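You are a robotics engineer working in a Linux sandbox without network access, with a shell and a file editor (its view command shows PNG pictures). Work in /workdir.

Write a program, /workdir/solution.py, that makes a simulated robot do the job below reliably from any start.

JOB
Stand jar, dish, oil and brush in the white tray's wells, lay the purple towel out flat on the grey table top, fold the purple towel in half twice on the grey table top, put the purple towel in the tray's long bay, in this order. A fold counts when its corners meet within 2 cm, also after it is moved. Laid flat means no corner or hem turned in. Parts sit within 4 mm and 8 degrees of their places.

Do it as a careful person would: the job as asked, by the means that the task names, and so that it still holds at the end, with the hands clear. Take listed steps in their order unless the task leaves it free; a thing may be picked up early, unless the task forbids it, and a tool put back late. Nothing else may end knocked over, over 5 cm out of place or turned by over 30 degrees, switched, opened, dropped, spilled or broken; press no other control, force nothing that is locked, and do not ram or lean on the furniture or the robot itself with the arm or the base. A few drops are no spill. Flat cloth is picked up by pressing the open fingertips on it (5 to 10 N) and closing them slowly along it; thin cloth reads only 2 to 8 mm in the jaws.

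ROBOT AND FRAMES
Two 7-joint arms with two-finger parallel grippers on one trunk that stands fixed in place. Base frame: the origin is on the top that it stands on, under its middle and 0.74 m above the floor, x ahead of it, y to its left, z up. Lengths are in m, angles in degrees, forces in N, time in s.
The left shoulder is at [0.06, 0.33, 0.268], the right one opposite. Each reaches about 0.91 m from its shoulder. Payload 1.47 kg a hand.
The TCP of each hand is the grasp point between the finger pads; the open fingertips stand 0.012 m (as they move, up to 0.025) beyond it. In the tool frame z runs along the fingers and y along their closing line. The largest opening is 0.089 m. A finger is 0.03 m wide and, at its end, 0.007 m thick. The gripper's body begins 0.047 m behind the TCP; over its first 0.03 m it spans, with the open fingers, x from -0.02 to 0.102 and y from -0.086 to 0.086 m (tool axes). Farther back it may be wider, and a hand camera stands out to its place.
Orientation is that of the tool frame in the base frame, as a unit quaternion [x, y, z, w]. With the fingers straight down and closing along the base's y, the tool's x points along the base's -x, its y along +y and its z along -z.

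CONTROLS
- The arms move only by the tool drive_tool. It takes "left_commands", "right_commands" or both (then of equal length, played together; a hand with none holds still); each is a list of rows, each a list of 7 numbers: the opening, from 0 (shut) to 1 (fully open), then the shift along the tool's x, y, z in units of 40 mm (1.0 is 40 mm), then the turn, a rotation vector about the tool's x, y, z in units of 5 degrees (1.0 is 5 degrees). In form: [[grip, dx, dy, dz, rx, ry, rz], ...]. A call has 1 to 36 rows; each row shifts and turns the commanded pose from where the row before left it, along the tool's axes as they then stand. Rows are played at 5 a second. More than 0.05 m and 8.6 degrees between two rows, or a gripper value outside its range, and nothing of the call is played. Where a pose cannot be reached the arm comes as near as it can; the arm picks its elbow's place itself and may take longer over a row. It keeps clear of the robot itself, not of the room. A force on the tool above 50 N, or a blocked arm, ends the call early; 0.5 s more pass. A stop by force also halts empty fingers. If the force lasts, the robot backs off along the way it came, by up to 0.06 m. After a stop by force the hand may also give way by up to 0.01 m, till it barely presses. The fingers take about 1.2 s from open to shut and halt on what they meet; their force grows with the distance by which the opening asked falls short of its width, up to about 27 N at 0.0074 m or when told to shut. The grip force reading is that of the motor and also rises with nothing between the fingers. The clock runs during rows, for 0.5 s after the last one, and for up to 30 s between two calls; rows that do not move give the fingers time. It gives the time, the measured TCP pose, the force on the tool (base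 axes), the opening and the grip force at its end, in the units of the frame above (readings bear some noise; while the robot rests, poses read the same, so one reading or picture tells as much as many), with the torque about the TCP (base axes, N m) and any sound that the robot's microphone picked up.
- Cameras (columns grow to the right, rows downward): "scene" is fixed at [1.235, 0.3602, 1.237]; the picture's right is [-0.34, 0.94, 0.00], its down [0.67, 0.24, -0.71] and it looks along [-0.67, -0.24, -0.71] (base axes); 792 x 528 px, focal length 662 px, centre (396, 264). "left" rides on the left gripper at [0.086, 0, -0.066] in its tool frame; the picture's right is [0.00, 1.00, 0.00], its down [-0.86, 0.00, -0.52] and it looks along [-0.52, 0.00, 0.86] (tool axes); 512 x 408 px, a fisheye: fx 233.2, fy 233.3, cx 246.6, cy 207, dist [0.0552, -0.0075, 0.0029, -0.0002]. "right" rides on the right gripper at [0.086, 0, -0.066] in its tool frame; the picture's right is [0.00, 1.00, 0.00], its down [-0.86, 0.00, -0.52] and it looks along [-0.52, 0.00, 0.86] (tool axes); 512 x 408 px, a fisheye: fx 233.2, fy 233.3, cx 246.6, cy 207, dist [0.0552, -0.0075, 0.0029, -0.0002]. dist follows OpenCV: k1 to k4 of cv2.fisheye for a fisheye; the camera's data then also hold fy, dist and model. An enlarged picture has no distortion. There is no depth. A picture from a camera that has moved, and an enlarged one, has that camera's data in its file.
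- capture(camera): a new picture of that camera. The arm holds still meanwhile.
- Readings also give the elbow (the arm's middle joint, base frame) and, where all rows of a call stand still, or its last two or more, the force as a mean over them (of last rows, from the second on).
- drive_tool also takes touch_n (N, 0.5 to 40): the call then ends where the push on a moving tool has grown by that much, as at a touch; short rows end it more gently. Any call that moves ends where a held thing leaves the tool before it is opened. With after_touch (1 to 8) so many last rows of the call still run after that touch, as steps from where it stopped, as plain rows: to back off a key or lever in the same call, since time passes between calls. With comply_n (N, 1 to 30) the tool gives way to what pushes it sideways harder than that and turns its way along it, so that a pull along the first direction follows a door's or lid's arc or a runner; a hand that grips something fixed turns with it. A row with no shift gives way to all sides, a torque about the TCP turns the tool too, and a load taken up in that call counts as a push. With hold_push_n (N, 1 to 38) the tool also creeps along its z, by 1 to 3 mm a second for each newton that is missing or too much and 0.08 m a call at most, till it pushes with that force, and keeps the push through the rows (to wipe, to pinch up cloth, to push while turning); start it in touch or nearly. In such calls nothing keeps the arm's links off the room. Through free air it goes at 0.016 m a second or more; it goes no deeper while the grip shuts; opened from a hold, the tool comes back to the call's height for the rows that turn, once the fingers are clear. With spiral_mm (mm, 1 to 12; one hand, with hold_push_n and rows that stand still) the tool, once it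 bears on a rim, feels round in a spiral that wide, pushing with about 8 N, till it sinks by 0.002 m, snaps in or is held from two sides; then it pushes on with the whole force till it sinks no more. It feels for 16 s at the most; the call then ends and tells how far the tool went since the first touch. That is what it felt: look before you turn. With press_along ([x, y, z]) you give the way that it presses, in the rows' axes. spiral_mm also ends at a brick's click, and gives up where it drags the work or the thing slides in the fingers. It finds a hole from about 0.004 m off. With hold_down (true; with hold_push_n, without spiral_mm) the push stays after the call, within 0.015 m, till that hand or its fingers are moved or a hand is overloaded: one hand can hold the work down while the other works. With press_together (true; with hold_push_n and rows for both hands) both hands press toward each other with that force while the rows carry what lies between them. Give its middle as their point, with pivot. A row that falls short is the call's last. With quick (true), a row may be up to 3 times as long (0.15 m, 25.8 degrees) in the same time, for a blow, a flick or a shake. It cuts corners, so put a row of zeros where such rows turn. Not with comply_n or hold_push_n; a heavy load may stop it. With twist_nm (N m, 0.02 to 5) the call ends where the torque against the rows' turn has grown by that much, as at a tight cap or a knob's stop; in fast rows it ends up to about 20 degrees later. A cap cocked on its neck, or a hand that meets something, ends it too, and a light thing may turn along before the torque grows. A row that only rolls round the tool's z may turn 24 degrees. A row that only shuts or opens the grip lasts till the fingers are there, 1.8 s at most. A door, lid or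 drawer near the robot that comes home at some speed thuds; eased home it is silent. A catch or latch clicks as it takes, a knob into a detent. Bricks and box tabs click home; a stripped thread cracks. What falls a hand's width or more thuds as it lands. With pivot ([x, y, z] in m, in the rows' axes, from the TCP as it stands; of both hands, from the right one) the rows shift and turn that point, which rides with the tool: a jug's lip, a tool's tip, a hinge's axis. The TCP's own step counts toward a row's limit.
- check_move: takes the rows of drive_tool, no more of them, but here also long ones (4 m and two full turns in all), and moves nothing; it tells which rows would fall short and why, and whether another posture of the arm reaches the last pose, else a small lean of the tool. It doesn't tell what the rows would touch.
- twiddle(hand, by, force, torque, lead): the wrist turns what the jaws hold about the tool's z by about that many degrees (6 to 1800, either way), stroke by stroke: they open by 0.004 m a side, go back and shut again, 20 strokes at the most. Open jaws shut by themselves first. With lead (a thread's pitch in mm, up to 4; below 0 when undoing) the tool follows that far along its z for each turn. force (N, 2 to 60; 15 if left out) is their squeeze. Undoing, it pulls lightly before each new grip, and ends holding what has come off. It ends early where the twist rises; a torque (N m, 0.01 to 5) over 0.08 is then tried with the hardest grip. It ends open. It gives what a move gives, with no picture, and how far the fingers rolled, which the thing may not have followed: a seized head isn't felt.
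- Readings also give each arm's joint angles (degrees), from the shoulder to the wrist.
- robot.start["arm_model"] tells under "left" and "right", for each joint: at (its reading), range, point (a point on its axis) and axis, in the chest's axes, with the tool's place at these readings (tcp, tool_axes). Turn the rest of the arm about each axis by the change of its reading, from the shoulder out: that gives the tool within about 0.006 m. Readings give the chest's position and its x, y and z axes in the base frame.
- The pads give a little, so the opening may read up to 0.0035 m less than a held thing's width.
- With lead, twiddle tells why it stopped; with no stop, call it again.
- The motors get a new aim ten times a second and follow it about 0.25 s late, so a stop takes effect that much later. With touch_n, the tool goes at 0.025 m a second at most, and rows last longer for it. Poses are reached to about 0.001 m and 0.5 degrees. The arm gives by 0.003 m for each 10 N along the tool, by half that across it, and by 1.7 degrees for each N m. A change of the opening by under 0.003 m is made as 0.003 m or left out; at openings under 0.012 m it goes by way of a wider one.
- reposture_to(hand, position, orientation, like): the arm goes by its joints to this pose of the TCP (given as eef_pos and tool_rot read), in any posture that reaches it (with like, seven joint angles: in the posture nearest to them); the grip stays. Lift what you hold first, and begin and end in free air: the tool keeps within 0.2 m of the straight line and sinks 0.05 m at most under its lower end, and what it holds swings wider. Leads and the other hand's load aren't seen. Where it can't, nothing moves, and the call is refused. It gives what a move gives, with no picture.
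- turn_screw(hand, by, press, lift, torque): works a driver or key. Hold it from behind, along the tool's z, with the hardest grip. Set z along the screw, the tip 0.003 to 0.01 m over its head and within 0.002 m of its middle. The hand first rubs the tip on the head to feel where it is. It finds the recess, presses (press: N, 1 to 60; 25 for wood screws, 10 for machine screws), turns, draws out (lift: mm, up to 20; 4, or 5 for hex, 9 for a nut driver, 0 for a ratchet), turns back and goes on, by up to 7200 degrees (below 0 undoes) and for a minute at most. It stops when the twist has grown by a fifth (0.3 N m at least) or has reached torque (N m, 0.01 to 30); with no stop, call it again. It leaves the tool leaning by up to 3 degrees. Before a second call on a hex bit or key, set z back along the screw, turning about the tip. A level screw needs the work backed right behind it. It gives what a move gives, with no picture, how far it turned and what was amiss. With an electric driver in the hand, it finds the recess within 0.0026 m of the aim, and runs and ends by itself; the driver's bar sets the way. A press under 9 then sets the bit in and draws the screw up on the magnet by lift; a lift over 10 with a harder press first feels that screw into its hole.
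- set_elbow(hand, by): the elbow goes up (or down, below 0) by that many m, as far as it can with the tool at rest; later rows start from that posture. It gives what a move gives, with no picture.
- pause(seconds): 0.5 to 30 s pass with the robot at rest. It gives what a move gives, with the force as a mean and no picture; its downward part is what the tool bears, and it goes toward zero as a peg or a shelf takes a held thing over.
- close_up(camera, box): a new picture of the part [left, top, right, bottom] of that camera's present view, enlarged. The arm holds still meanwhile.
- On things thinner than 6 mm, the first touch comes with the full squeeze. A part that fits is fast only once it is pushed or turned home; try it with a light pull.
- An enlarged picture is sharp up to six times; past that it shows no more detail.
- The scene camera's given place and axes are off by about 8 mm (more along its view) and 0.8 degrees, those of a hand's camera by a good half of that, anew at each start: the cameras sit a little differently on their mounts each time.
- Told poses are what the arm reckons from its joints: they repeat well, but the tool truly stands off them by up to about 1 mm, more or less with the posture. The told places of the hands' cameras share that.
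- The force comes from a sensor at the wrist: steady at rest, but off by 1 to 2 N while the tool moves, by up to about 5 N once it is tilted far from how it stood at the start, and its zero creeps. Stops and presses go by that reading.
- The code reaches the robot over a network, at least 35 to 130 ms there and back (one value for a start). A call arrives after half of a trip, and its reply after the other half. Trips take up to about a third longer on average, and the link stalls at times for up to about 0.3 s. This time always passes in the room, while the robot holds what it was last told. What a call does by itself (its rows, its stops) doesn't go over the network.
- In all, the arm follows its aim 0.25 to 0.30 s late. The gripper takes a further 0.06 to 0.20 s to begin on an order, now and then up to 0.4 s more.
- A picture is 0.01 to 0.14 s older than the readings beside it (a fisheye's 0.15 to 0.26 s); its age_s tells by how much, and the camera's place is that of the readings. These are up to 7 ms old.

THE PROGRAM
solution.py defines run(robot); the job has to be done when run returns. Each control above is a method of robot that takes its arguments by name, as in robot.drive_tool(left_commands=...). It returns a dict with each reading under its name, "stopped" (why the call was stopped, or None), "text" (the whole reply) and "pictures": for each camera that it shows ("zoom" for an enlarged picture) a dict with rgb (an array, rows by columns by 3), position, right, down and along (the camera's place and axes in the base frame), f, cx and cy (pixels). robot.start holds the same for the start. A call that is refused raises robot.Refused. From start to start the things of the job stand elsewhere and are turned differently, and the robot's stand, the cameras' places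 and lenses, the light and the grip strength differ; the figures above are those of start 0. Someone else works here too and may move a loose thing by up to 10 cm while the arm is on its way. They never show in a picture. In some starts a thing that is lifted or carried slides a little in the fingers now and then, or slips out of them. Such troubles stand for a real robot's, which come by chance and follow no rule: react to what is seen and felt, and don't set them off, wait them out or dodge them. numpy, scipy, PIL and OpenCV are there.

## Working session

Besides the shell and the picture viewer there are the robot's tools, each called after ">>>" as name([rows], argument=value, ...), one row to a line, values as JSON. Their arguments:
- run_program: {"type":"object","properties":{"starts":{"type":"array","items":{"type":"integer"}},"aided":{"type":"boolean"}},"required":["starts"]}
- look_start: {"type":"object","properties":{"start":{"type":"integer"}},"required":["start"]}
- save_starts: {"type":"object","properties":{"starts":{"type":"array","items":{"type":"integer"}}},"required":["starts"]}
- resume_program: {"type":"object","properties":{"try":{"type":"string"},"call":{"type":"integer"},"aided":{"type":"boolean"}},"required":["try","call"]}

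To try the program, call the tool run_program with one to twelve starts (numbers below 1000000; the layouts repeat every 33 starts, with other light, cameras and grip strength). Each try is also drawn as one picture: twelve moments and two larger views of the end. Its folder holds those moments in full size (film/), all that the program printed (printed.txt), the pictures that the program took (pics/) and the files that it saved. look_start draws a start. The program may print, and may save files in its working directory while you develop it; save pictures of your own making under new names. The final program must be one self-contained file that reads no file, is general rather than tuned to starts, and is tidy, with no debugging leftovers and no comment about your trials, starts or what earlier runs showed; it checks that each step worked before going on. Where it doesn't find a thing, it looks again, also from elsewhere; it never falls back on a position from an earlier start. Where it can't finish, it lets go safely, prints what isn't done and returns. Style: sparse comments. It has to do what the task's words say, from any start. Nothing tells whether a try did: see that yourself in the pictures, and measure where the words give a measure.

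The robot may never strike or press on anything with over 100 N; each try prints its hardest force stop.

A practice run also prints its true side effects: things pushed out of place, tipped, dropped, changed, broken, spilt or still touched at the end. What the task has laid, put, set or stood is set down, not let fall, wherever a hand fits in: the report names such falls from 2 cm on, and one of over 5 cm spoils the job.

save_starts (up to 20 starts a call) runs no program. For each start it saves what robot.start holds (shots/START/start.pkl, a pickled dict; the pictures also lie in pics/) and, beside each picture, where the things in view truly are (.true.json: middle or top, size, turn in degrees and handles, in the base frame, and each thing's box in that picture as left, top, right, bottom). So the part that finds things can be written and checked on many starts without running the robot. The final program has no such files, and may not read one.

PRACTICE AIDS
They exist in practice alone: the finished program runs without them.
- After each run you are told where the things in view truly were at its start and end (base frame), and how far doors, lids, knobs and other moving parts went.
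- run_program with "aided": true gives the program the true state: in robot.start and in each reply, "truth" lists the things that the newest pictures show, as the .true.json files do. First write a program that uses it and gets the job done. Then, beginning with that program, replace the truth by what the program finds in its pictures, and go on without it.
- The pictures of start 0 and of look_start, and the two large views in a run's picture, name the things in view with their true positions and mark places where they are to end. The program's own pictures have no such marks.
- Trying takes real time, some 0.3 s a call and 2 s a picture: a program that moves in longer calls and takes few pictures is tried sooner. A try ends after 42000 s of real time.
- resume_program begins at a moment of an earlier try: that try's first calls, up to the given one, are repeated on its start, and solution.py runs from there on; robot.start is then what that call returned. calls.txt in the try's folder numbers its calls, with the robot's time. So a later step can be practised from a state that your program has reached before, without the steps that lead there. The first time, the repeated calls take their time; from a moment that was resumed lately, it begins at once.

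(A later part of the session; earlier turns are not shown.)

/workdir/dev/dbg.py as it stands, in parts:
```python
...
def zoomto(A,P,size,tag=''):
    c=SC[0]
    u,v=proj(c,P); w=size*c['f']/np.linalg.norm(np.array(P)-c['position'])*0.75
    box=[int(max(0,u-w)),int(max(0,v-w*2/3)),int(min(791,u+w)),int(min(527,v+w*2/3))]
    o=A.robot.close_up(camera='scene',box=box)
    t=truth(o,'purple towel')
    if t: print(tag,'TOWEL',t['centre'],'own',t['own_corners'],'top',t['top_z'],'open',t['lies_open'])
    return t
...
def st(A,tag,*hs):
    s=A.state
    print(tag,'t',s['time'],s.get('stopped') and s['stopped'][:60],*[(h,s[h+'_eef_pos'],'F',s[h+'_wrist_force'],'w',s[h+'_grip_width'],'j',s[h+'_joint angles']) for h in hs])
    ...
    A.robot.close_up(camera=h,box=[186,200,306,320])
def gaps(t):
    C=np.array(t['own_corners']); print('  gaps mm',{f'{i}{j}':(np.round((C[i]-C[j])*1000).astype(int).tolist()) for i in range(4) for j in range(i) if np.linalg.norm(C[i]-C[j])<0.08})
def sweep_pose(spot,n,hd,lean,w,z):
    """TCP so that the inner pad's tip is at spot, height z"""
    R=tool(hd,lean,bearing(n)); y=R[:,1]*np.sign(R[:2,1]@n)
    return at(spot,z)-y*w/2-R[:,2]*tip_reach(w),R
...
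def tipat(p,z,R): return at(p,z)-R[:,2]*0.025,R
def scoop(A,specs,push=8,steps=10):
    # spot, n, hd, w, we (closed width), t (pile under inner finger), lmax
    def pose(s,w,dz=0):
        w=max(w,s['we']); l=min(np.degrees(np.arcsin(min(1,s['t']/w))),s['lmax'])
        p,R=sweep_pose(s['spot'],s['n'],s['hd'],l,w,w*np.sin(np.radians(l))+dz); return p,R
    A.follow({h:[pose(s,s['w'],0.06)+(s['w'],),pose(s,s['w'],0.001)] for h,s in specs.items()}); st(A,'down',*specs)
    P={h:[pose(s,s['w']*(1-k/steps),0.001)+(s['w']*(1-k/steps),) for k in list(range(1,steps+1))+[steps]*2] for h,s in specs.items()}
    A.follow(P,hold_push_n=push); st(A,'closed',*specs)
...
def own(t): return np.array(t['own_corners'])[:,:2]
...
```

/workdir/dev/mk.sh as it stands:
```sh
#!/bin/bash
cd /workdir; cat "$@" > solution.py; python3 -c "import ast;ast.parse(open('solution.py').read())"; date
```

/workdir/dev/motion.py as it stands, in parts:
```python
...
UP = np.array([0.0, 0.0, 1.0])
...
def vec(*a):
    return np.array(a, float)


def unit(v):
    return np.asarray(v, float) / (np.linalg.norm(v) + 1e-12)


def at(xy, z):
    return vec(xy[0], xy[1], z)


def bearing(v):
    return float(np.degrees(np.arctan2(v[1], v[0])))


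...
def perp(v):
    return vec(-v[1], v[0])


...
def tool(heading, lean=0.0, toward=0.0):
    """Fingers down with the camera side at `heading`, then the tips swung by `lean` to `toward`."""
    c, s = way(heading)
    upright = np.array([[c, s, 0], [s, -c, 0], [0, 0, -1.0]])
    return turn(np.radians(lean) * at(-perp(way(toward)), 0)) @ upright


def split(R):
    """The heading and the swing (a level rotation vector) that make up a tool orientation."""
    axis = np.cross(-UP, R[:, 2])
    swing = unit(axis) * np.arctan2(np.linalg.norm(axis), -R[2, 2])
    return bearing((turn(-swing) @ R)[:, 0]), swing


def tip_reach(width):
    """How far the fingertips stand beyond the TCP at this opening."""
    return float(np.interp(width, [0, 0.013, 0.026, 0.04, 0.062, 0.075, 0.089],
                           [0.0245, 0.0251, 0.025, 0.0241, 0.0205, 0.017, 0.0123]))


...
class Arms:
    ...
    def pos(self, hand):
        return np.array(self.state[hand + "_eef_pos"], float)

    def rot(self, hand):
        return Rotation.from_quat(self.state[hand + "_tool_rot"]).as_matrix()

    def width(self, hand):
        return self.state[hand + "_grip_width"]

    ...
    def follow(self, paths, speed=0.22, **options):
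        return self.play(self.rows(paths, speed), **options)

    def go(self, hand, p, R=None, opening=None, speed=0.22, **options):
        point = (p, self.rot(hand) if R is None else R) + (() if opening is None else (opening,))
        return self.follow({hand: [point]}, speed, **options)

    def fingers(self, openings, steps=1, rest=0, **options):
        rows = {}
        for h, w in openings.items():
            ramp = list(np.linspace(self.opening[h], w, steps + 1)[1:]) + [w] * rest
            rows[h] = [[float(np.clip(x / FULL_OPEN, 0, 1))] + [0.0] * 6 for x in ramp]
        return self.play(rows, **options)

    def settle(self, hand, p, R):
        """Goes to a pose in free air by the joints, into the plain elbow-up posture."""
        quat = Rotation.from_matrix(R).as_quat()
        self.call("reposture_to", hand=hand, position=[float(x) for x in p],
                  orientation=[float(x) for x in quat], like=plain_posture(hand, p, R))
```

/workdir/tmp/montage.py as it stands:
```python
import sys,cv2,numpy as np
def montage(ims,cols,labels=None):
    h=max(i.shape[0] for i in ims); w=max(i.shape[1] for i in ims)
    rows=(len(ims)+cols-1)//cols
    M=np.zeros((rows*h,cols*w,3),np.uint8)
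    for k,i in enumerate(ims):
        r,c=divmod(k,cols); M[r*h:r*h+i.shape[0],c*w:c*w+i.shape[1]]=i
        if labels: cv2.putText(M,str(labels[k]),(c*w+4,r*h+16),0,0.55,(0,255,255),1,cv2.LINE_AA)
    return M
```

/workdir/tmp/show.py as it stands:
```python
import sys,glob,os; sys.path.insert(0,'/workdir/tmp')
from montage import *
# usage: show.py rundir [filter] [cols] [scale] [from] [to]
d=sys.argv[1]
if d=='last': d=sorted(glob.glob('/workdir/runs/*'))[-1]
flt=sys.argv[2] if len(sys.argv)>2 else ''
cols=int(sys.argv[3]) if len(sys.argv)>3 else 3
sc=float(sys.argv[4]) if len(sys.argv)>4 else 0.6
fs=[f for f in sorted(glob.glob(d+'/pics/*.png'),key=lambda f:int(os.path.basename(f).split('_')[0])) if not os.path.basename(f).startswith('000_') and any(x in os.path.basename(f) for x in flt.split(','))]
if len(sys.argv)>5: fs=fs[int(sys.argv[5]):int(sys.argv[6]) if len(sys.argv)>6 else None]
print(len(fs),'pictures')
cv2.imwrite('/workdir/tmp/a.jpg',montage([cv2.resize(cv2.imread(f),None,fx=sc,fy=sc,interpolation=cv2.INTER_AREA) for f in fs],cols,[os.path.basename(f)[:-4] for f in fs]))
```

>>> resume_program(try="016_start0", call=79, aided=true)

```text
start 0: the program ran to its end; ended at 213 s after 25 calls; force stops 0; side effects: none; picture: runs/018_start0/film.png
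truly, at the start (base frame, m): manicure tray middle [0.312, 0.238, 0.009], turned -98.0 degrees; hand cream jar middle [0.237, -0.255, 0.024], turned 22.0 degrees; dappen dish middle [0.228, -0.388, 0.02], turned -107.0 degrees; cuticle oil bottle middle [0.316, -0.495, 0.044], turned 0.0 degrees; dust brush middle [0.199, -0.51, 0.013], turned -85.0 degrees; purple towel middle [0.48, -0.365, 0.022], its own corners [[0.4, -0.291, 0.027], [0.607, -0.33, 0.004], [0.48, -0.478, 0.003], [0.477, -0.289, 0.007]], 27% lying open; grey table top top [0.225, -0.05, 0.0], turned 90.0 degrees; tray's long bay top [0.276, 0.243, 0.004], turned -98.0 degrees
truly, at the end (base frame, m): manicure tray middle [0.312, 0.238, 0.009], turned -98.0 degrees; hand cream jar middle [0.237, -0.255, 0.024], turned 22.0 degrees; dappen dish middle [0.228, -0.388, 0.02], turned -107.0 degrees; cuticle oil bottle middle [0.316, -0.495, 0.044], turned 0.0 degrees; dust brush middle [0.199, -0.51, 0.013], turned -85.0 degrees; purple towel middle [0.314, 0.228, 0.019], its own corners [[0.229, 0.312, 0.016], [0.242, 0.322, 0.022], [0.239, 0.305, 0.007], [0.215, 0.296, 0.008]], 28% lying open; grey table top top [0.225, -0.05, 0.0], turned 90.0 degrees; tray's long bay top [0.276, 0.243, 0.004], turned -98.0 degrees; care board middle [0.279, -0.385, 0.003], turned 93.0 degrees
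.326, -0.409, 0.016], [0.469, -0.411, 0.003], [0.449, -0.21, 0.024]], 'top_z': 0.042, 'own_corners': [[0.326, -0.409, 0.016], [0.33, -0.397, 0.023], [0.335, -0.412, 0.003], [0.332, -0.413, 0.01]], 'lies_open': 0.28}
down t 190.2 None ('left', [0.3788, -0.2118, 0.0301], 'F', [0.6, 0.4, -0.1], 'w', 0.0644, 'j', [53.7, 37.8, 5.2, 103.0, 8.2, 26.0, 56.4])
closed t 193.7 None ('left', [0.3814, -0.2323, 0.033], 'F', [0.2, -1.2, 8.9], 'w', 0.0121, 'j', [51.4, 39.2, 8.6, 102.7, 10.6, 20.2, 53.1])
 TOWEL [0.388, -0.306, 0.013] own [[0.326, -0.408, 0.016], [0.329, -0.395, 0.023], [0.334, -0.411, 0.003], [0.332, -0.412, 0.01]] top 0.044 open 0.25
up t 197.1 None ('left', [0.3864, -0.3033, 0.2174], 'F', [0.5, -0.1, -0.7], 'w', 0.0112, 'j', [61.8, 61.7, 1.5, 24.9, 0.4, 89.6, 68.3])
 TOWEL [0.392, -0.309, 0.121] own [[0.33, -0.323, 0.024], [0.319, -0.334, 0.052], [0.335, -0.306, 0.004], [0.343, -0.311, 0.008]] top 0.226 open 0.08
  gaps mm {'10': [-11, -11, 28], '20': [5, 17, -20], '21': [16, 28, -48], '30': [13, 12, -16], '31': [24, 23, -44], '32': [8, -5, 4]}
over t 202.2 None ('left', [0.2079, 0.2533, 0.264], 'F', [0.1, 0.0, -0.6], 'w', 0.0104, 'j', [52.1, -70.1, -13.6, 156.2, -13.0, 93.4, -51.2])
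 TOWEL [0.21, 0.25, 0.166] own [[0.221, 0.314, 0.072], [0.206, 0.327, 0.098], [0.233, 0.312, 0.053], [0.224, 0.301, 0.054]] top 0.273 open 0.09
  gaps mm {'10': [-15, 13, 26], '20': [12, -2, -19], '21': [27, -15, -45], '30': [3, -13, -18], '31': [18, -26, -44], '32': [-9, -11, 1]}
laid t 207.1 None ('left', [0.3506, 0.2297, 0.0463], 'F', [-1.7, -1.3, 10.9], 'w', 0.0104, 'j', [69.6, 1.5, -51.8, 148.6, 5.3, 45.6, -85.1])
 TOWEL [0.303, 0.232, 0.02] own [[0.229, 0.313, 0.016], [0.243, 0.323, 0.022], [0.239, 0.305, 0.007], [0.214, 0.297, 0.008]] top 0.056 open 0.22
  gaps mm {'10': [14, 10, 6], '20': [10, -8, -9], '21': [-4, -18, -15], '30': [-15, -16, -8], '31': [-29, -26, -14], '32': [-25, -8, 1]}
 TOWEL [0.314, 0.228, 0.019] own [[0.229, 0.312, 0.016], [0.242, 0.322, 0.022], [0.239, 0.305, 0.007], [0.215, 0.296, 0.008]] top 0.044 open 0.28
  gaps mm {'10': [13, 10, 6], '20': [10, -7, -9], '21': [-3, -17, -15], '30': [-14, -16, -8], '31': [-27, -26, -14], '32': [-24, -9, 1]}
{'name': 'purple towel', 'centre': [0.314, 0.228, 0.019], 'corners': [[0.203, 0.174, 0.021], [0.395, 0.152, 0.02], [0.438, 0.277, 0.024], [0.242, 0.322, 0.022]], 'top_z': 0.044, 'own_corners': [[0.229, 0.312, 0.016], [0.242, 0.322, 0.022], [0.239, 0.305, 0.007], [0.215, 0.296, 0.008]], 'lies_open': 0.28}
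```

```bash
cd /workdir && python3 tmp/show.py last '' 4 0.6 -7
```

```text
7 pictures
```

View /workdir/tmp/a.jpg

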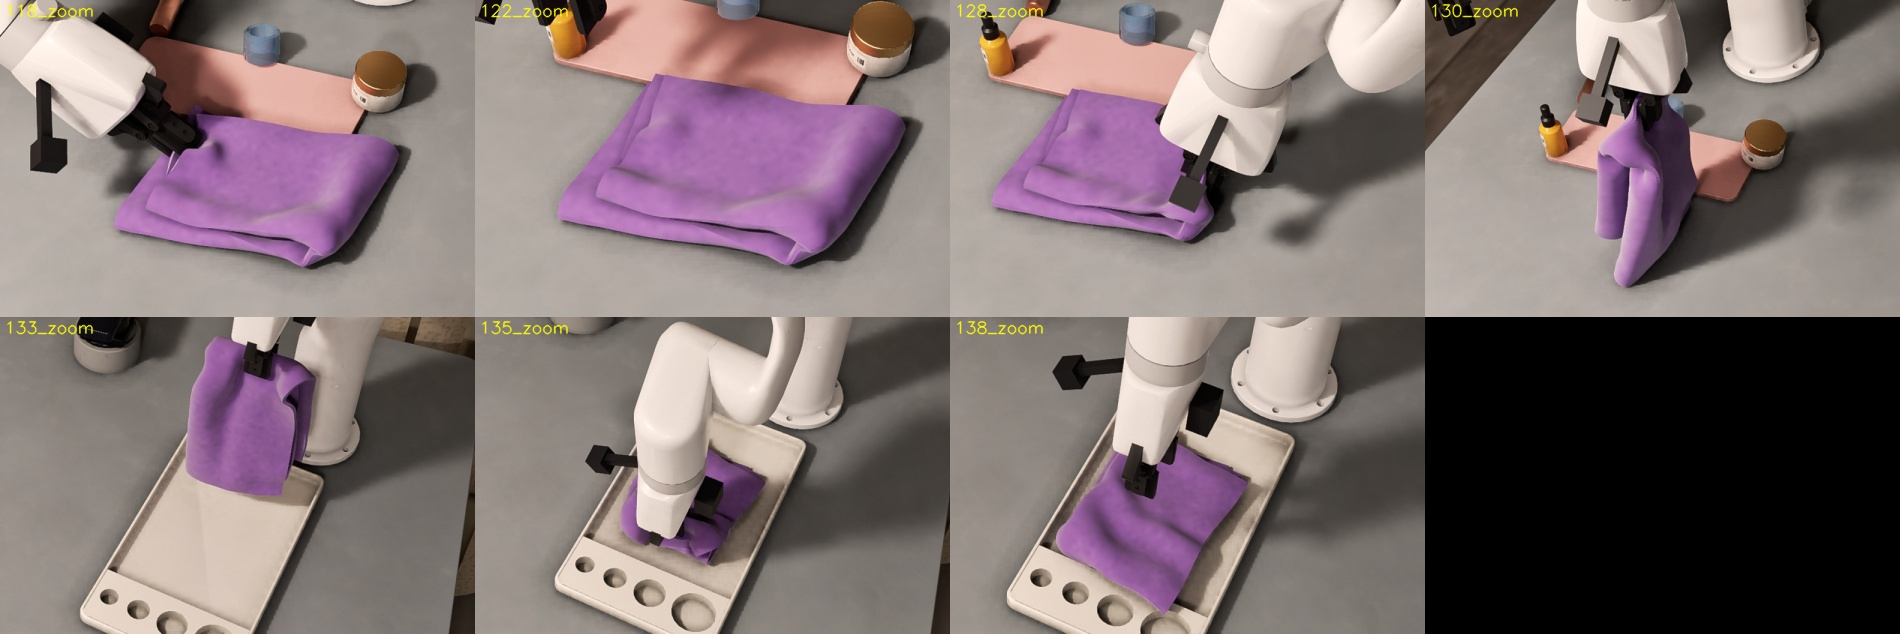

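```bash
cd /workdir && cat runs/018_start0/printed.txt | head -12 | cut -c1-250; cat >> dev/dbg.py <<'EOF'
def unhand(A,h,w):
    R=A.rot(h); y=R[:,1]*np.sign(R[2,1])
    A.go(h,A.pos(h)+y*(w-A.width(h))/2,R,w,speed=0.03); A.fingers({h:w},rest=1)
    A.follow({h:[(A.pos(h)-R[:,2]*0.04,R),(A.pos(h)-R[:,2]*0.04+UP*0.08,tool(split(R)[0]))]},0.1)
def fold2b(A,C,s=0.055,D=0.036,short=0.028,lean=50,apex=0.16,zend=0.022,lmax=30,drag=0.06):
    a=(C[2]+C[3])/2; b=(C[0]+C[1])/2
    n=unit(b-a); e=-perp(n)
    hd=bearing(e); h='right'
    A.go('left',vec(0.35,0.35,0.25),tool(0))
    A.settle(h,at(a,0.15),tool(hd))
    scoop(A,{'right':dict(spot=a+e*s+n*D,n=n,hd=hd,w=0.054,we=0.014,t=0.008,lmax=lmax)})
    p0=a+e*s+n*(D-0.007)
    if drag:
        A.follow({h:[tipat(p0-n*0.005,0.022,tool(hd,lmax,bearing(n))),tipat(p0-n*drag,0.022,tool(hd,lmax,bearing(n)))]},0.06)
        p0=p0-n*drag
        t=zoomto(A,vec(0.40,-0.25,0.0),0.4); gaps(t); C=own(t); b=(C[0]+C[1])/2
    p1=b+e*s-n*short
    back=bearing(-n)
    prof=[(0.04,0.045,-20),(0.22,0.72*apex,0),(0.5,apex,0.4*lean),(0.75,0.7*apex,0.8*lean),(0.93,0.055,lean),(1,zend,lean)]
    def path(prof): return [tipat(p0+(p1-p0)*f,z,tool(hd,l,back)) for f,z,l in prof]
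    A.follow({'right':path(prof)},0.1); st(A,'end','right')
    gaps(zoomto(A,at(b-n*0.07+e*0.06,0.03),0.3))
    unhand(A,h,0.024)
    A.go('right',vec(0.35,-0.5,0.25),tool(0))
    t=zoomto(A,at(b-n*0.07+e*0.06,0.0),0.25); gaps(t); return t
def carryB(A,t,s=0.075,D=0.04,lmax=35,lean=40):
    C=own(t); K=np.array(t['corners'])[:,:2]; K=K[np.argsort(K[:,0])]
    near=K[:2][np.argsort(-K[:2,1])]; e=unit(near[1]-near[0]); n=perp(e); c=C.mean(0); h='left'
    c=c+n*np.min((C-c)@n)
    hd=bearing(-e)
    hd=bearing(e)
    A.settle(h,at(c+e*s,0.15),tool(hd))
    scoop(A,{h:dict(spot=c+e*s+n*D,n=n,hd=hd,w=0.06,we=0.018,t=0.013,lmax=lmax)})
    zoomto(A,at(c+n*0.06+e*0.08,0.02),0.3)
    p=c+e*s
    A.follow({h:[tipat(p+n*0.035,0.05,tool(hd,lmax,bearing(n))),tipat(p+n*0.06,0.11,tool(hd,15,bearing(n))),tipat(p+n*0.07,0.17,tool(hd))]},0.1); st(A,'up',h)
    gaps(zoomto(A,at(p+n*0.07,0.1),0.3))
    u=vec(np.sin(np.radians(-98)),-np.cos(np.radians(-98))); bay=vec(0.276,0.243)
    n2=perp(u); e2=-perp(n2)
    hd2=bearing(e2)
    print('n2',n2,'e2',e2)
    def T(d,z,l): return tipat(bay-n2*d+e2*(s-0.104),z,tool(hd2,l,bearing(n2)))
    A.follow({h:[T(-0.05,0.17,0)]},0.15); st(A,'over',h)
    gaps(zoomto(A,at(bay,0.1),0.4))
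    A.follow({h:[T(-0.05,0.125,10),T(-0.02,0.10,20),T(0.015,0.06,lean),T(0.035,0.03,lean),T(0.036,0.017,lean)]},0.08); st(A,'laid',h)
    gaps(zoomto(A,at(bay,0.03),0.4))
    unhand(A,h,0.034)
    t=zoomto(A,at(bay,0.03),0.35); gaps(t); print(t)
EOF
cat > dev/e17.py <<'EOF'
def run(robot):
    A=Arms(robot)
    t=zoomto(A,vec(0.40,-0.2,0.0),0.4)
    t=fold2b(A,own(t)); print(t['corners'])
    carryB(A,t)
EOF
dev/mk.sh dev/motion.py dev/cam.py dev/dbg.py dev/e17.py
```

```text
 TOWEL [0.384, -0.205, 0.007] own [[0.307, -0.001, 0.014], [0.313, 0.004, 0.003], [0.336, -0.412, 0.003], [0.333, -0.413, 0.01]] top 0.022 open 0.52
down t 164.2 None ('right', [0.3503, -0.0028, 0.0264], 'F', [0.2, 0.3, 0.6], 'w', 0.0544, 'j', [50.3, 18.4, 0.0, 129.7, -9.1, 38.6, 54.6])
closed t 172.5 None ('right', [0.3517, -0.0121, 0.0258], 'F', [1.6, 2.0, 7.0], 'w', 0.0068, 'j', [58.3, 28.9, -2.6, 113.8, -18.6, 62.9, 64.9])
end t 179.0 None ('right', [0.3745, -0.4031, 0.035], 'F', [-0.1, -1.7, -1.3], 'w', 0.0041, 'j', [85.0, -36.5, -122.5, 136.8, 8.6, 56.1, -44.3])
 TOWEL [0.387, -0.304, 0.014] own [[0.33, -0.405, 0.029], [0.341, -0.394, 0.033], [0.335, -0.413, 0.003], [0.332, -0.414, 0.01]] top 0.042 open 0.28
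  gaps mm {'10': [11, 11, 4], '20': [5, -8, -26], '21': [-6, -19, -30], '30': [2, -9, -19], '31': [-9, -20, -23], '32': [-3, -1, 7]}
 TOWEL [0.387, -0.304, 0.013] own [[0.326, -0.409, 0.016], [0.33, -0.397, 0.023], [0.335, -0.412, 0.003], [0.332, -0.413, 0.01]] top 0.042 open 0.28
  gaps mm {'10': [4, 12, 7], '20': [9, -3, -13], '21': [5, -15, -20], '30': [6, -4, -6], '31': [2, -16, -13], '32': [-3, -1, 7]}
{'name': 'purple towel', 'centre': [0.387, -0.304, 0.013], 'corners': [[0.306, -0.205, 0.004], [0.326, -0.409, 0.016], [0.469, -0.411, 0.003], [0.449, -0.21, 0.024]], 'top_z': 0.042, 'own_corners': [[0.326, -0.409, 0.016], [0.33, -0.397, 0.023], [0.3
down t 190.2 None ('left', [0.3788, -0.2118, 0.0301], 'F', [0.6, 0.4, -0.1], 'w', 0.0644, 'j', [53.7, 37.8, 5.2, 103.0, 8.2, 26.0, 56.4])
closed t 193.7 None ('left', [0.3814, -0.2323, 0.033], 'F', [0.2, -1.2, 8.9], 'w', 0.0121, 'j', [51.4, 39.2, 8.6, 102.7, 10.6, 20.2, 53.1])
 TOWEL [0.388, -0.306, 0.013] own [[0.326, -0.408, 0.016], [0.329, -0.395, 0.023], [0.334, -0.411, 0.003], [0.332, -0.412, 0.01]] top 0.044 open 0.25
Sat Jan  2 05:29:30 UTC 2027
```

>>> resume_program(try="016_start0", call=79, aided=true)

```text
start 0: the program ran to its end; ended at 213 s after 28 calls; force stops 0; side effects: none; picture: runs/019_start0/film.png
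truly, at the start (base frame, m): manicure tray middle [0.312, 0.238, 0.009], turned -98.0 degrees; hand cream jar middle [0.237, -0.255, 0.024], turned 22.0 degrees; dappen dish middle [0.228, -0.388, 0.02], turned -107.0 degrees; cuticle oil bottle middle [0.316, -0.495, 0.044], turned 0.0 degrees; dust brush middle [0.199, -0.51, 0.013], turned -85.0 degrees; purple towel middle [0.48, -0.365, 0.022], its own corners [[0.4, -0.291, 0.027], [0.607, -0.33, 0.004], [0.48, -0.478, 0.003], [0.477, -0.289, 0.007]], 27% lying open; grey table top top [0.225, -0.05, 0.0], turned 90.0 degrees; tray's long bay top [0.276, 0.243, 0.004], turned -98.0 degrees
truly, at the end (base frame, m): manicure tray middle [0.312, 0.238, 0.009], turned -98.0 degrees; hand cream jar middle [0.237, -0.255, 0.024], turned 22.0 degrees; dappen dish middle [0.228, -0.388, 0.02], turned -107.0 degrees; cuticle oil bottle middle [0.316, -0.495, 0.044], turned 0.0 degrees; dust brush middle [0.199, -0.51, 0.013], turned -85.0 degrees; purple towel middle [0.291, 0.212, 0.02], its own corners [[0.392, 0.282, 0.007], [0.349, 0.128, 0.018], [0.373, 0.297, 0.027], [0.392, 0.281, 0.015]], 28% lying open; grey table top top [0.225, -0.05, 0.0], turned 90.0 degrees; tray's long bay top [0.276, 0.243, 0.004], turned -98.0 degrees; care board middle [0.279, -0.385, 0.003], turned 93.0 degrees
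 TOWEL [0.37, -0.157, 0.014] own [[0.294, -0.064, 0.008], [0.3, -0.058, 0.003], [0.31, -0.08, 0.036], [0.3, -0.056, 0.017]] top 0.047 open 0.27
  gaps mm {'10': [6, 6, -5], '20': [16, -16, 28], '21': [10, -22, 33], '30': [6, 8, 9], '31': [0, 2, 14], '32': [-10, 24, -19]}
[[0.3, -0.056, 0.017], [0.305, -0.264, 0.028], [0.446, -0.242, 0.021], [0.428, -0.052, 0.019]]
down t 193.3 None ('left', [0.3032, -0.14, 0.0289], 'F', [-0.3, 0.4, 1.7], 'w', 0.06, 'j', [68.2, 26.6, -2.9, 119.0, -20.6, 31.4, -5.4])
closed t 196.8 None ('left', [0.314, -0.1413, 0.03], 'F', [-0.3, -1.2, 10.4], 'w', 0.0095, 'j', [90.0, 29.4, -21.2, 120.7, -51.3, 30.3, 28.2])
 TOWEL [0.37, -0.158, 0.014] own [[0.295, -0.07, 0.014], [0.3, -0.065, 0.003], [0.316, -0.079, 0.035], [0.301, -0.063, 0.022]] top 0.05 open 0.25
up t 199.8 None ('left', [0.3657, -0.1358, 0.1891], 'F', [0.0, 0.2, -0.8], 'w', 0.008, 'j', [61.2, 18.9, -5.1, 99.1, 1.8, 62.6, -33.1])
 TOWEL [0.365, -0.142, 0.106] own [[0.371, -0.058, 0.179], [0.349, -0.056, 0.159], [0.394, -0.078, 0.185], [0.387, -0.057, 0.175]] top 0.195 open 0.13
  gaps mm {'10': [-22, 2, -20], '20': [23, -20, 6], '21': [45, -22, 26], '30': [16, 1, -4], '31': [38, -1, 16], '32': [-7, 21, -10]}
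n2 [-0.1392 -0.9903] e2 [-0.9903  0.1392]
over t 203.4 None ('left', [0.2982, 0.1892, 0.1948], 'F', [0.6, 0.1, -0.6], 'w', 0.0077, 'j', [53.8, -40.7, -21.4, 155.1, -14.9, 64.3, -144.1])
 TOWEL [0.291, 0.172, 0.095] own [[0.381, 0.191, 0.178], [0.348, 0.129, 0.023], [0.356, 0.167, 0.196], [0.38, 0.179, 0.181]] top 0.199 open 0.15
  gaps mm {'20': [-25, -24, 18], '30': [-1, -12, 3], '32': [24, 12, -15]}
laid t 207.0 None ('left', [0.312, 0.2913, 0.0367], 'F', [0.1, -0.1, 1.9], 'w', 0.0077, 'j', [60.4, -68.6, -102.0, 159.2, -48.6, 52.6, -173.7])
 TOWEL [0.292, 0.213, 0.02] own [[0.392, 0.282, 0.011], [0.349, 0.128, 0.018], [0.374, 0.286, 0.039], [0.392, 0.28, 0.022]] top 0.043 open 0.27
  gaps mm {'20': [-18, 4, 28], '30': [0, -2, 11], '32': [18, -6, -17]}
 TOWEL [0.291, 0.212, 0.02] own [[0.392, 0.282, 0.007], [0.349, 0.128, 0.018], [0.373, 0.297, 0.027], [0.392, 0.281, 0.015]] top 0.042 open 0.28
  gaps mm {'20': [-19, 15, 20], '30': [0, -1, 8], '32': [19, -16, -12]}
{'name': 'purple towel', 'centre': [0.291, 0.212, 0.02], 'corners': [[0.186, 0.187, 0.021], [0.315, 0.095, 0.018], [0.392, 0.281, 0.015], [0.265, 0.315, 0.025]], 'top_z': 0.042, 'own_corners': [[0.392, 0.282, 0.007], [0.349, 0.128, 0.018], [0.373, 0.297, 0.027], [0.392, 0.281, 0.015]], 'lies_open': 0.28}
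```

```bash
cd /workdir && python3 tmp/show.py last '' 4 0.6 -8; head -12 runs/019_start0/printed.txt | cut -c1-250
```

```text
8 pictures
 TOWEL [0.384, -0.205, 0.007] own [[0.307, -0.001, 0.014], [0.313, 0.004, 0.003], [0.336, -0.412, 0.003], [0.333, -0.413, 0.01]] top 0.022 open 0.52
down t 163.0 None ('right', [0.3889, -0.4037, 0.0269], 'F', [-0.1, -0.7, 0.5], 'w', 0.0544, 'j', [-10.3, 2.4, -4.7, 153.5, 17.7, 28.0, -34.5])
closed t 171.4 None ('right', [0.3893, -0.3926, 0.0263], 'F', [-2.4, -2.9, 7.8], 'w', 0.0083, 'j', [-18.1, 10.1, -6.2, 144.2, 38.7, 47.6, -59.3])
 TOWEL [0.382, -0.264, 0.009] own [[0.294, -0.066, 0.014], [0.3, -0.06, 0.003], [0.349, -0.457, 0.016], [0.348, -0.467, 0.026]] top 0.037 open 0.5
  gaps mm {'10': [6, 6, -11], '32': [-1, -10, 10]}
end t 179.9 None ('right', [0.3516, -0.0681, 0.0384], 'F', [1.6, 1.1, 0.2], 'w', 0.0065, 'j', [20.5, 45.1, 43.9, 105.9, -47.8, 96.5, 85.1])
 TOWEL [0.37, -0.158, 0.015] own [[0.294, -0.063, 0.011], [0.3, -0.058, 0.003], [0.315, -0.1, 0.04], [0.311, -0.092, 0.045]] top 0.066 open 0.27
  gaps mm {'10': [6, 5, -8], '20': [21, -37, 29], '21': [15, -42, 37], '30': [17, -29, 34], '31': [11, -34, 42], '32': [-4, 8, 5]}
 TOWEL [0.37, -0.157, 0.014] own [[0.294, -0.064, 0.008], [0.3, -0.058, 0.003], [0.31, -0.08, 0.036], [0.3, -0.056, 0.017]] top 0.047 open 0.27
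  gaps mm {'10': [6, 6, -5], '20': [16, -16, 28], '21': [10, -22, 33], '30': [6, 8, 9], '31': [0, 2, 14], '32': [-10, 24, -19]}
[[0.3, -0.056, 0.017], [0.305, -0.264, 0.028], [0.446, -0.242, 0.021], [0.428, -0.052, 0.019]]
down t 193.3 None ('left', [0.3032, -0.14, 0.0289], 'F', [-0.3, 0.4, 1.7], 'w', 0.06, 'j', [68.2, 26.6, -2.9, 119.0, -20.6, 31.4, -5.4])
```

View /workdir/tmp/a.jpg

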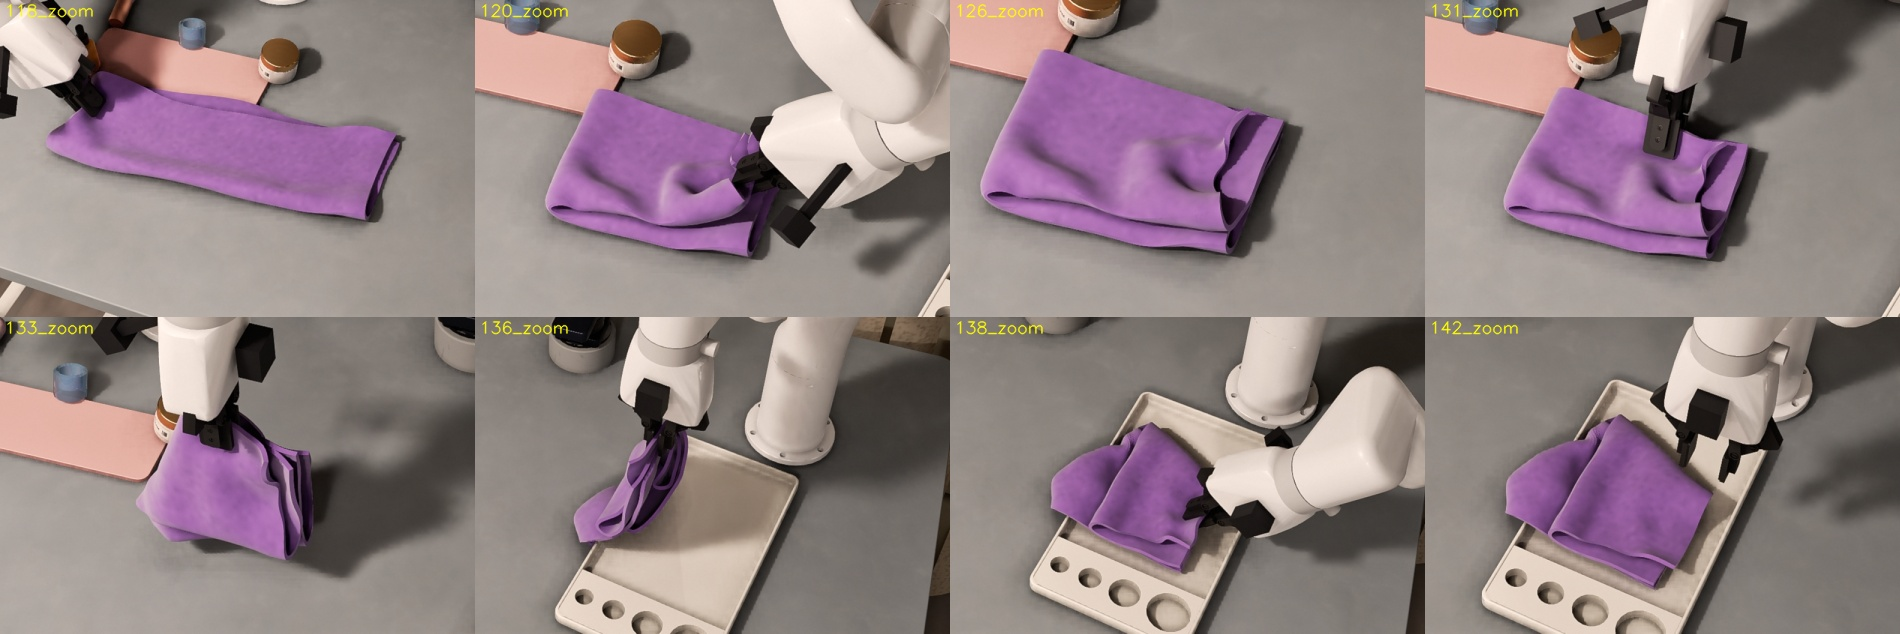

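```bash
cd /workdir && sed -n '80,95p' runs/018_start0/calls.txt | cut -c1-100; cat >> dev/dbg.py <<'EOF'
def gather(A,h,c,hd,w=0.08,push=9,t=0.014):
    R=tool(hd)
    A.follow({h:[(at(c,0.11),R,w),(at(c,t+tip_reach(w)),R,w)]},0.12); st(A,'down',h)
    P=[(at(c,t+tip_reach(w*f)),R,w*f) for f in list(np.linspace(1,0,15))+[0,0]]
    A.follow({h:P},hold_push_n=push); st(A,'closed',h)
def spread(A,h,c,hd,floor,w=0.08,t=0.014):
    R=tool(hd); w0=A.width(h)
    A.go(h,at(c,floor+t+0.025),R,speed=0.06); st(A,'set',h)
    A.opening[h]=w0
    A.follow({h:[(at(c,floor+t+tip_reach(x)),R,x) for x in list(np.linspace(w0,w,10))+[w,w]]}); st(A,'spread',h)
    A.go(h,at(c,0.15),speed=0.1)
EOF
cat > dev/e18.py <<'EOF'
def run(robot):
    A=Arms(robot); h='right'
    c=vec(0.387,-0.304)
    t=zoomto(A,at(c,0.0),0.3); gaps(t)
    for hd in (95,5):
        A.settle(h,at(c,0.15),tool(hd))
        gather(A,h,c,hd)
        gaps(zoomto(A,at(c,0.03),0.3))
        A.go(h,at(c,0.17),speed=0.08); st(A,'up',h)
        gaps(zoomto(A,at(c,0.08),0.3))
        c=c+vec(0.04,0.06)
        A.go(h,at(c,0.17),speed=0.1)
        spread(A,h,c,hd,0)
        t=zoomto(A,at(c,0.0),0.3); gaps(t); c=np.array(t['centre'][:2])
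EOF
dev/mk.sh dev/motion.py dev/cam.py dev/dbg.py dev/e18.py
```

```text
80 155.8 s close_up
81 158.9 s drive_tool
82 162.8 s reposture_to
83 164.2 s drive_tool
84 172.5 s drive_tool
85 179.0 s drive_tool
86 179.1 s close_up
87 180.7 s drive_tool
88 181.8 s drive_tool
89 184.3 s drive_tool
90 184.4 s close_up
91 186.2 s drive_tool
92 188.5 s reposture_to
93 190.2 s drive_tool
94 193.7 s drive_tool
95 193.8 s close_up
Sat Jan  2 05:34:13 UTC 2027
```

>>> resume_program(try="018_start0", call=90, aided=true)

```text
start 0: the program ran to its end; ended at 232 s after 23 calls; force stops 0; side effects: none; picture: runs/020_start0/film.png
truly, at the start (base frame, m): manicure tray middle [0.312, 0.238, 0.009], turned -98.0 degrees; hand cream jar middle [0.237, -0.255, 0.024], turned 22.0 degrees; dappen dish middle [0.228, -0.388, 0.02], turned -107.0 degrees; cuticle oil bottle middle [0.316, -0.495, 0.044], turned 0.0 degrees; dust brush middle [0.199, -0.51, 0.013], turned -85.0 degrees; purple towel middle [0.48, -0.365, 0.022], its own corners [[0.4, -0.291, 0.027], [0.607, -0.33, 0.004], [0.48, -0.478, 0.003], [0.477, -0.289, 0.007]], 27% lying open; grey table top top [0.225, -0.05, 0.0], turned 90.0 degrees; tray's long bay top [0.276, 0.243, 0.004], turned -98.0 degrees
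truly, at the end (base frame, m): manicure tray middle [0.312, 0.238, 0.009], turned -98.0 degrees; hand cream jar middle [0.237, -0.255, 0.024], turned 22.0 degrees; cuticle oil bottle middle [0.316, -0.495, 0.044], turned 0.0 degrees; dust brush middle [0.199, -0.51, 0.013], turned -85.0 degrees; purple towel middle [0.456, -0.18, 0.023], its own corners [[0.393, -0.266, 0.007], [0.391, -0.254, 0.012], [0.413, -0.192, 0.003], [0.411, -0.265, 0.003]], 18% lying open; grey table top top [0.225, -0.05, 0.0], turned 90.0 degrees; tray's long bay top [0.276, 0.243, 0.004], turned -98.0 degrees; care board middle [0.279, -0.385, 0.003], turned 93.0 degrees
, [0.3853, -0.3048, 0.1668], 'F', [0.0, -0.3, -0.7], 'w', 0.0192, 'j', [6.1, -23.6, -1.8, 150.5, -0.6, 53.3, -90.2])
 TOWEL [0.384, -0.306, 0.125] own [[0.355, -0.401, 0.111], [0.348, -0.39, 0.127], [0.365, -0.392, 0.065], [0.359, -0.407, 0.106]] top 0.174 open 0.16
  gaps mm {'10': [-7, 11, 16], '20': [10, 9, -46], '21': [17, -2, -62], '30': [4, -6, -5], '31': [11, -17, -21], '32': [-6, -15, 41]}
set t 202.9 None ('right', [0.4289, -0.2439, 0.0449], 'F', [-2.7, -0.3, 12.8], 'w', 0.0189, 'j', [9.7, 4.0, 3.5, 147.8, -1.3, 28.3, -80.7])
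spread t 206.2 None ('right', [0.4257, -0.244, 0.0246], 'F', [-0.4, -0.1, 4.9], 'w', 0.0819, 'j', [9.5, 7.2, 3.5, 148.5, -0.8, 24.4, -81.5])
 TOWEL [0.421, -0.246, 0.02] own [[0.364, -0.344, 0.012], [0.365, -0.332, 0.018], [0.411, -0.337, 0.005], [0.37, -0.35, 0.005]] top 0.053 open 0.22
  gaps mm {'10': [1, 12, 6], '20': [47, 7, -7], '21': [46, -5, -13], '30': [6, -6, -7], '31': [5, -18, -13], '32': [-41, -13, 0]}
down t 212.9 None ('right', [0.4219, -0.2463, 0.0335], 'F', [-1.4, -0.7, 8.9], 'w', 0.0816, 'j', [11.8, 4.9, 1.3, 149.5, -1.2, 25.5, 9.2])
closed t 218.0 None ('right', [0.4223, -0.246, 0.0446], 'F', [0.5, -1.1, 8.9], 'w', 0.0252, 'j', [11.6, 2.8, 1.5, 149.4, -0.5, 27.5, 8.6])
 TOWEL [0.421, -0.246, 0.019] own [[0.364, -0.321, 0.015], [0.358, -0.306, 0.02], [0.409, -0.308, 0.01], [0.371, -0.327, 0.01]] top 0.062 open 0.17
  gaps mm {'10': [-6, 15, 5], '20': [45, 13, -5], '21': [51, -2, -10], '30': [7, -6, -5], '31': [13, -21, -10], '32': [-38, -19, 0]}
up t 220.5 None ('right', [0.4194, -0.2465, 0.166], 'F', [-0.3, -0.3, -0.6], 'w', 0.0245, 'j', [11.4, -14.6, 1.6, 142.9, 0.5, 51.9, 7.7])
 TOWEL [0.418, -0.246, 0.123] own [[0.362, -0.282, 0.079], [0.354, -0.29, 0.106], [0.391, -0.252, 0.063], [0.368, -0.287, 0.07]] top 0.179 open 0.12
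  gaps mm {'10': [-8, -8, 27], '20': [29, 30, -16], '21': [37, 38, -43], '30': [6, -5, -9], '31': [14, 3, -36], '32': [-23, -35, 7]}
set t 225.0 None ('right', [0.4632, -0.1837, 0.0476], 'F', [-3.7, -0.7, 18.0], 'w', 0.0245, 'j', [14.4, 10.9, 5.4, 137.9, -2.4, 30.8, 16.9])
spread t 230.0 None ('right', [0.4609, -0.1869, 0.0252], 'F', [0.6, 0.5, 9.4], 'w', 0.0836, 'j', [13.7, 14.1, 5.6, 138.4, -1.6, 27.5, 15.3])
 TOWEL [0.456, -0.18, 0.023] own [[0.393, -0.266, 0.007], [0.391, -0.254, 0.012], [0.413, -0.192, 0.003], [0.411, -0.265, 0.003]] top 0.06 open 0.18
  gaps mm {'10': [-2, 12, 5], '20': [20, 74, -4], '21': [22, 62, -9], '30': [18, 1, -4], '31': [20, -11, -9], '32': [-2, -73, 0]}
```

```bash
cd /workdir && python3 tmp/show.py last '' 3 0.6 -6; head -12 runs/020_start0/printed.txt | cut -c1-250
```

```text
6 pictures
 TOWEL [0.387, -0.304, 0.013] own [[0.326, -0.409, 0.016], [0.33, -0.397, 0.023], [0.335, -0.412, 0.003], [0.332, -0.413, 0.01]] top 0.042 open 0.28
  gaps mm {'10': [4, 12, 7], '20': [9, -3, -13], '21': [5, -15, -20], '30': [6, -4, -6], '31': [2, -16, -13], '32': [-3, -1, 7]}
down t 190.3 None ('right', [0.3885, -0.3042, 0.0306], 'F', [-0.2, -1.3, 4.4], 'w', 0.0808, 'j', [6.0, -1.1, -1.5, 158.0, 0.2, 22.8, -90.7])
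closed t 195.8 None ('right', [0.3884, -0.3036, 0.0388], 'F', [0.1, -0.1, 9.5], 'w', 0.0201, 'j', [6.0, -2.8, -1.4, 157.8, -0.5, 24.8, -90.0])
 TOWEL [0.389, -0.303, 0.015] own [[0.334, -0.393, 0.016], [0.336, -0.379, 0.025], [0.338, -0.404, 0.003], [0.339, -0.403, 0.01]] top 0.048 open 0.23
  gaps mm {'10': [2, 14, 9], '20': [4, -11, -13], '21': [2, -25, -22], '30': [5, -10, -6], '31': [3, -24, -15], '32': [1, 1, 7]}
up t 198.4 None ('right', [0.3853, -0.3048, 0.1668], 'F', [0.0, -0.3, -0.7], 'w', 0.0192, 'j', [6.1, -23.6, -1.8, 150.5, -0.6, 53.3, -90.2])
 TOWEL [0.384, -0.306, 0.125] own [[0.355, -0.401, 0.111], [0.348, -0.39, 0.127], [0.365, -0.392, 0.065], [0.359, -0.407, 0.106]] top 0.174 open 0.16
  gaps mm {'10': [-7, 11, 16], '20': [10, 9, -46], '21': [17, -2, -62], '30': [4, -6, -5], '31': [11, -17, -21], '32': [-6, -15, 41]}
set t 202.9 None ('right', [0.4289, -0.2439, 0.0449], 'F', [-2.7, -0.3, 12.8], 'w', 0.0189, 'j', [9.7, 4.0, 3.5, 147.8, -1.3, 28.3, -80.7])
spread t 206.2 None ('right', [0.4257, -0.244, 0.0246], 'F', [-0.4, -0.1, 4.9], 'w', 0.0819, 'j', [9.5, 7.2, 3.5, 148.5, -0.8, 24.4, -81.5])
 TOWEL [0.421, -0.246, 0.02] own [[0.364, -0.344, 0.012], [0.365, -0.332, 0.018], [0.411, -0.337, 0.005], [0.37, -0.35, 0.005]] top 0.053 open 0.22
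```

View /workdir/tmp/a.jpg

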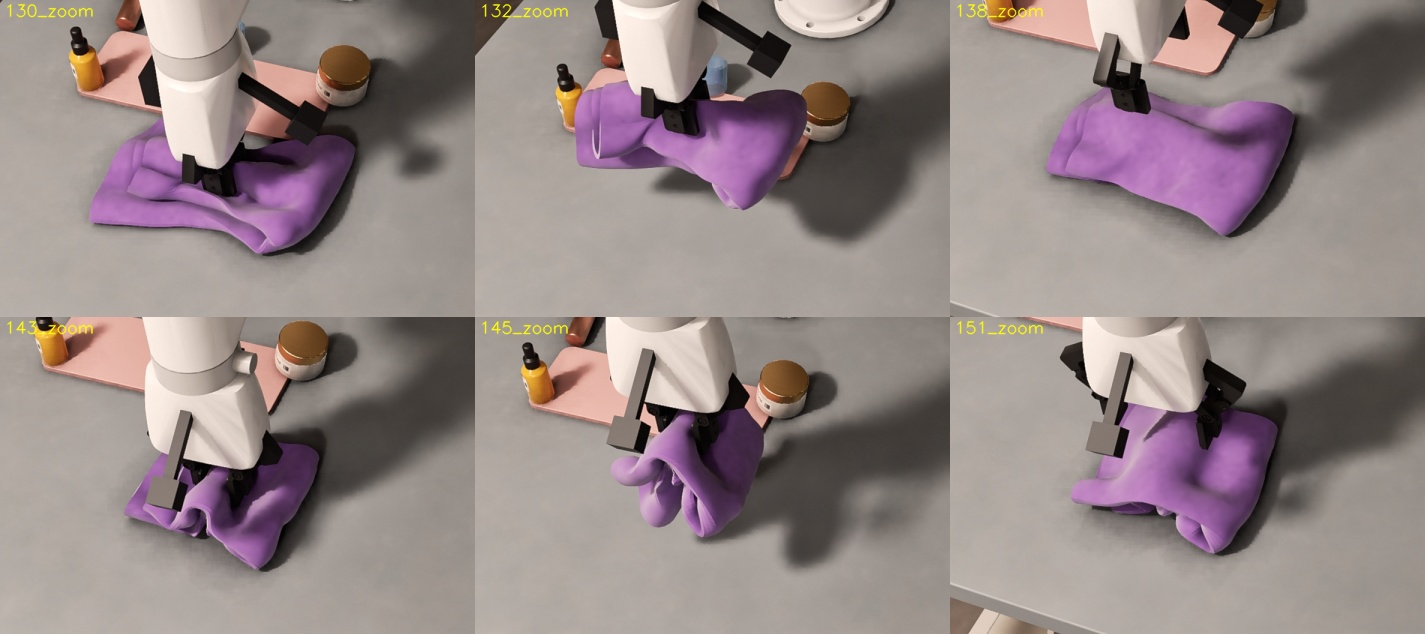

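```bash
cd /workdir && python3 - <<'EOF'
s=open('dev/dbg.py').read()
s=s.replace("""l=min(np.degrees(np.arcsin(min(1,s['t']/w))),s['lmax'])
        p,R=sweep_pose(s['spot'],s['n'],s['hd'],l,w,w*np.sin(np.radians(l))+dz); return p,R""","""l=min(np.degrees(np.arcsin(min(1,s['t']/(w+0.007)))),s['lmax'])
        p,R=sweep_pose(s['spot'],s['n'],s['hd'],l,w,(w+0.007)*np.sin(np.radians(l))+dz); return p,R""")
s=s.replace("w=0.054,we=0.014,t=0.008,lmax=lmax)})\n    p0=a+e*s+n*(D-0.007)\n    if drag","w=0.054,we=0.010,t=0.009,lmax=lmax)})\n    p0=a+e*s+n*(D-0.007)\n    if drag")
s=s.replace("(0.75,0.7*apex,0.8*lean),(0.93,0.055,lean),(1,zend,lean)]\n    def path(prof): return [tipat(p0+(p1-p0)*f,z,tool(hd,l,back)) for f,z,l in prof]\n    A.follow({'right':path(prof)},0.1); st(A,'end','right')\n    gaps(zoomto(A,at(b-n*0.07+e*0.06,0.03),0.3))\n    unhand","(0.75,0.8*apex,0.8*lean),(0.93,zend+0.035,lean),(1,zend,lean)]\n    def path(prof): return [tipat(p0+(p1-p0)*f,z,tool(hd,l,back)) for f,z,l in prof]\n    A.follow({'right':path(prof)},0.1); st(A,'end','right')\n    gaps(zoomto(A,at(b-n*0.07+e*0.06,0.03),0.3))\n    unhand")
s=s.replace("""print(tag,'TOWEL',t['centre'],'own',t['own_corners'],'top',t['top_z'],'open',t['lies_open'])""","""print(tag,'TOWEL',t['centre'],'top',t['top_z'],'open',t['lies_open'])""")
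s=s.replace("""def gaps(t):
    C=np.array(t['own_corners']); print(""","""def gaps(t):
    C=np.array(t['own_corners']); print('  corners mm',np.round(C*1000).astype(int).tolist(),'spread %.0f'%(1000*np.linalg.norm(C[:,None,:2]-C[None,:,:2],axis=-1).max()))
def gaps0(t):
    C=np.array(t['own_corners']); print(""")
open('dev/dbg.py','w').write(s)
EOF
cat > dev/ex.sh <<'EOF'
#!/bin/bash
# usage: ex.sh 'python body lines'
cd /workdir; printf 'def run(robot):\n    A=Arms(robot)\n%s\n' "$(echo "$1" | sed 's/^/    /')" > dev/ecur.py; dev/mk.sh dev/motion.py dev/cam.py dev/dbg.py dev/ecur.py
EOF
chmod +x dev/ex.sh; dev/ex.sh 't=zoomto(A,vec(0.40,-0.2,0.0),0.4)
t=fold2b(A,own(t),s=0.05,zend=0.042,lean=55,short=0.028)'
```

```text
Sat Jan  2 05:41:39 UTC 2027
```

>>> resume_program(try="016_start0", call=79, aided=true)

```text
start 0: the program ran to its end; ended at 188 s after 14 calls; force stops 0; side effects: none; picture: runs/021_start0/film.png
truly, at the start (base frame, m): manicure tray middle [0.312, 0.238, 0.009], turned -98.0 degrees; hand cream jar middle [0.237, -0.255, 0.024], turned 22.0 degrees; dappen dish middle [0.228, -0.388, 0.02], turned -107.0 degrees; cuticle oil bottle middle [0.316, -0.495, 0.044], turned 0.0 degrees; dust brush middle [0.199, -0.51, 0.013], turned -85.0 degrees; purple towel middle [0.48, -0.365, 0.022], its own corners [[0.4, -0.291, 0.027], [0.607, -0.33, 0.004], [0.48, -0.478, 0.003], [0.477, -0.289, 0.007]], 27% lying open; grey table top top [0.225, -0.05, 0.0], turned 90.0 degrees; tray's long bay top [0.276, 0.243, 0.004], turned -98.0 degrees
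truly, at the end (base frame, m): manicure tray middle [0.312, 0.238, 0.009], turned -98.0 degrees; hand cream jar middle [0.237, -0.255, 0.024], turned 22.0 degrees; dappen dish middle [0.228, -0.388, 0.02], turned -107.0 degrees; cuticle oil bottle middle [0.316, -0.495, 0.044], turned 0.0 degrees; dust brush middle [0.199, -0.51, 0.013], turned -85.0 degrees; purple towel middle [0.374, -0.152, 0.014], its own corners [[0.301, -0.056, 0.008], [0.308, -0.05, 0.003], [0.311, -0.082, 0.031], [0.31, -0.044, 0.012]], 28% lying open; grey table top top [0.225, -0.05, 0.0], turned 90.0 degrees; tray's long bay top [0.276, 0.243, 0.004], turned -98.0 degrees; care board middle [0.279, -0.385, 0.003], turned 93.0 degrees
 TOWEL [0.384, -0.205, 0.007] top 0.022 open 0.52
down t 162.9 None ('right', [0.3839, -0.4039, 0.0274], 'F', [-0.3, -0.7, -0.1], 'w', 0.0544, 'j', [-10.1, 1.5, -5.1, 154.5, 17.6, 27.7, -34.6])
closed t 170.9 None ('right', [0.3847, -0.3911, 0.0261], 'F', [-0.2, -3.0, 6.6], 'w', 0.0077, 'j', [-17.3, 9.6, -7.0, 145.0, 38.9, 47.6, -59.6])
 TOWEL [0.384, -0.258, 0.008] top 0.036 open 0.51
  corners mm [[302, -56, 13], [308, -50, 3], [345, -449, 9], [350, -465, 28]] spread 417
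end t 179.4 None ('right', [0.3552, -0.0581, 0.0542], 'F', [1.8, 1.1, -0.1], 'w', 0.0065, 'j', [25.1, 48.6, 42.8, 98.7, -48.0, 105.1, 84.3])
 TOWEL [0.373, -0.154, 0.018] top 0.085 open 0.27
  corners mm [[302, -56, 13], [308, -50, 3], [311, -93, 47], [321, -67, 63]] spread 43
 TOWEL [0.374, -0.152, 0.014] top 0.052 open 0.28
  corners mm [[301, -56, 8], [308, -50, 3], [311, -82, 31], [310, -44, 12]] spread 38
```

```bash
cd /workdir && python3 tmp/show.py last '' 3 0.6 -3
```

```text
3 pictures
```

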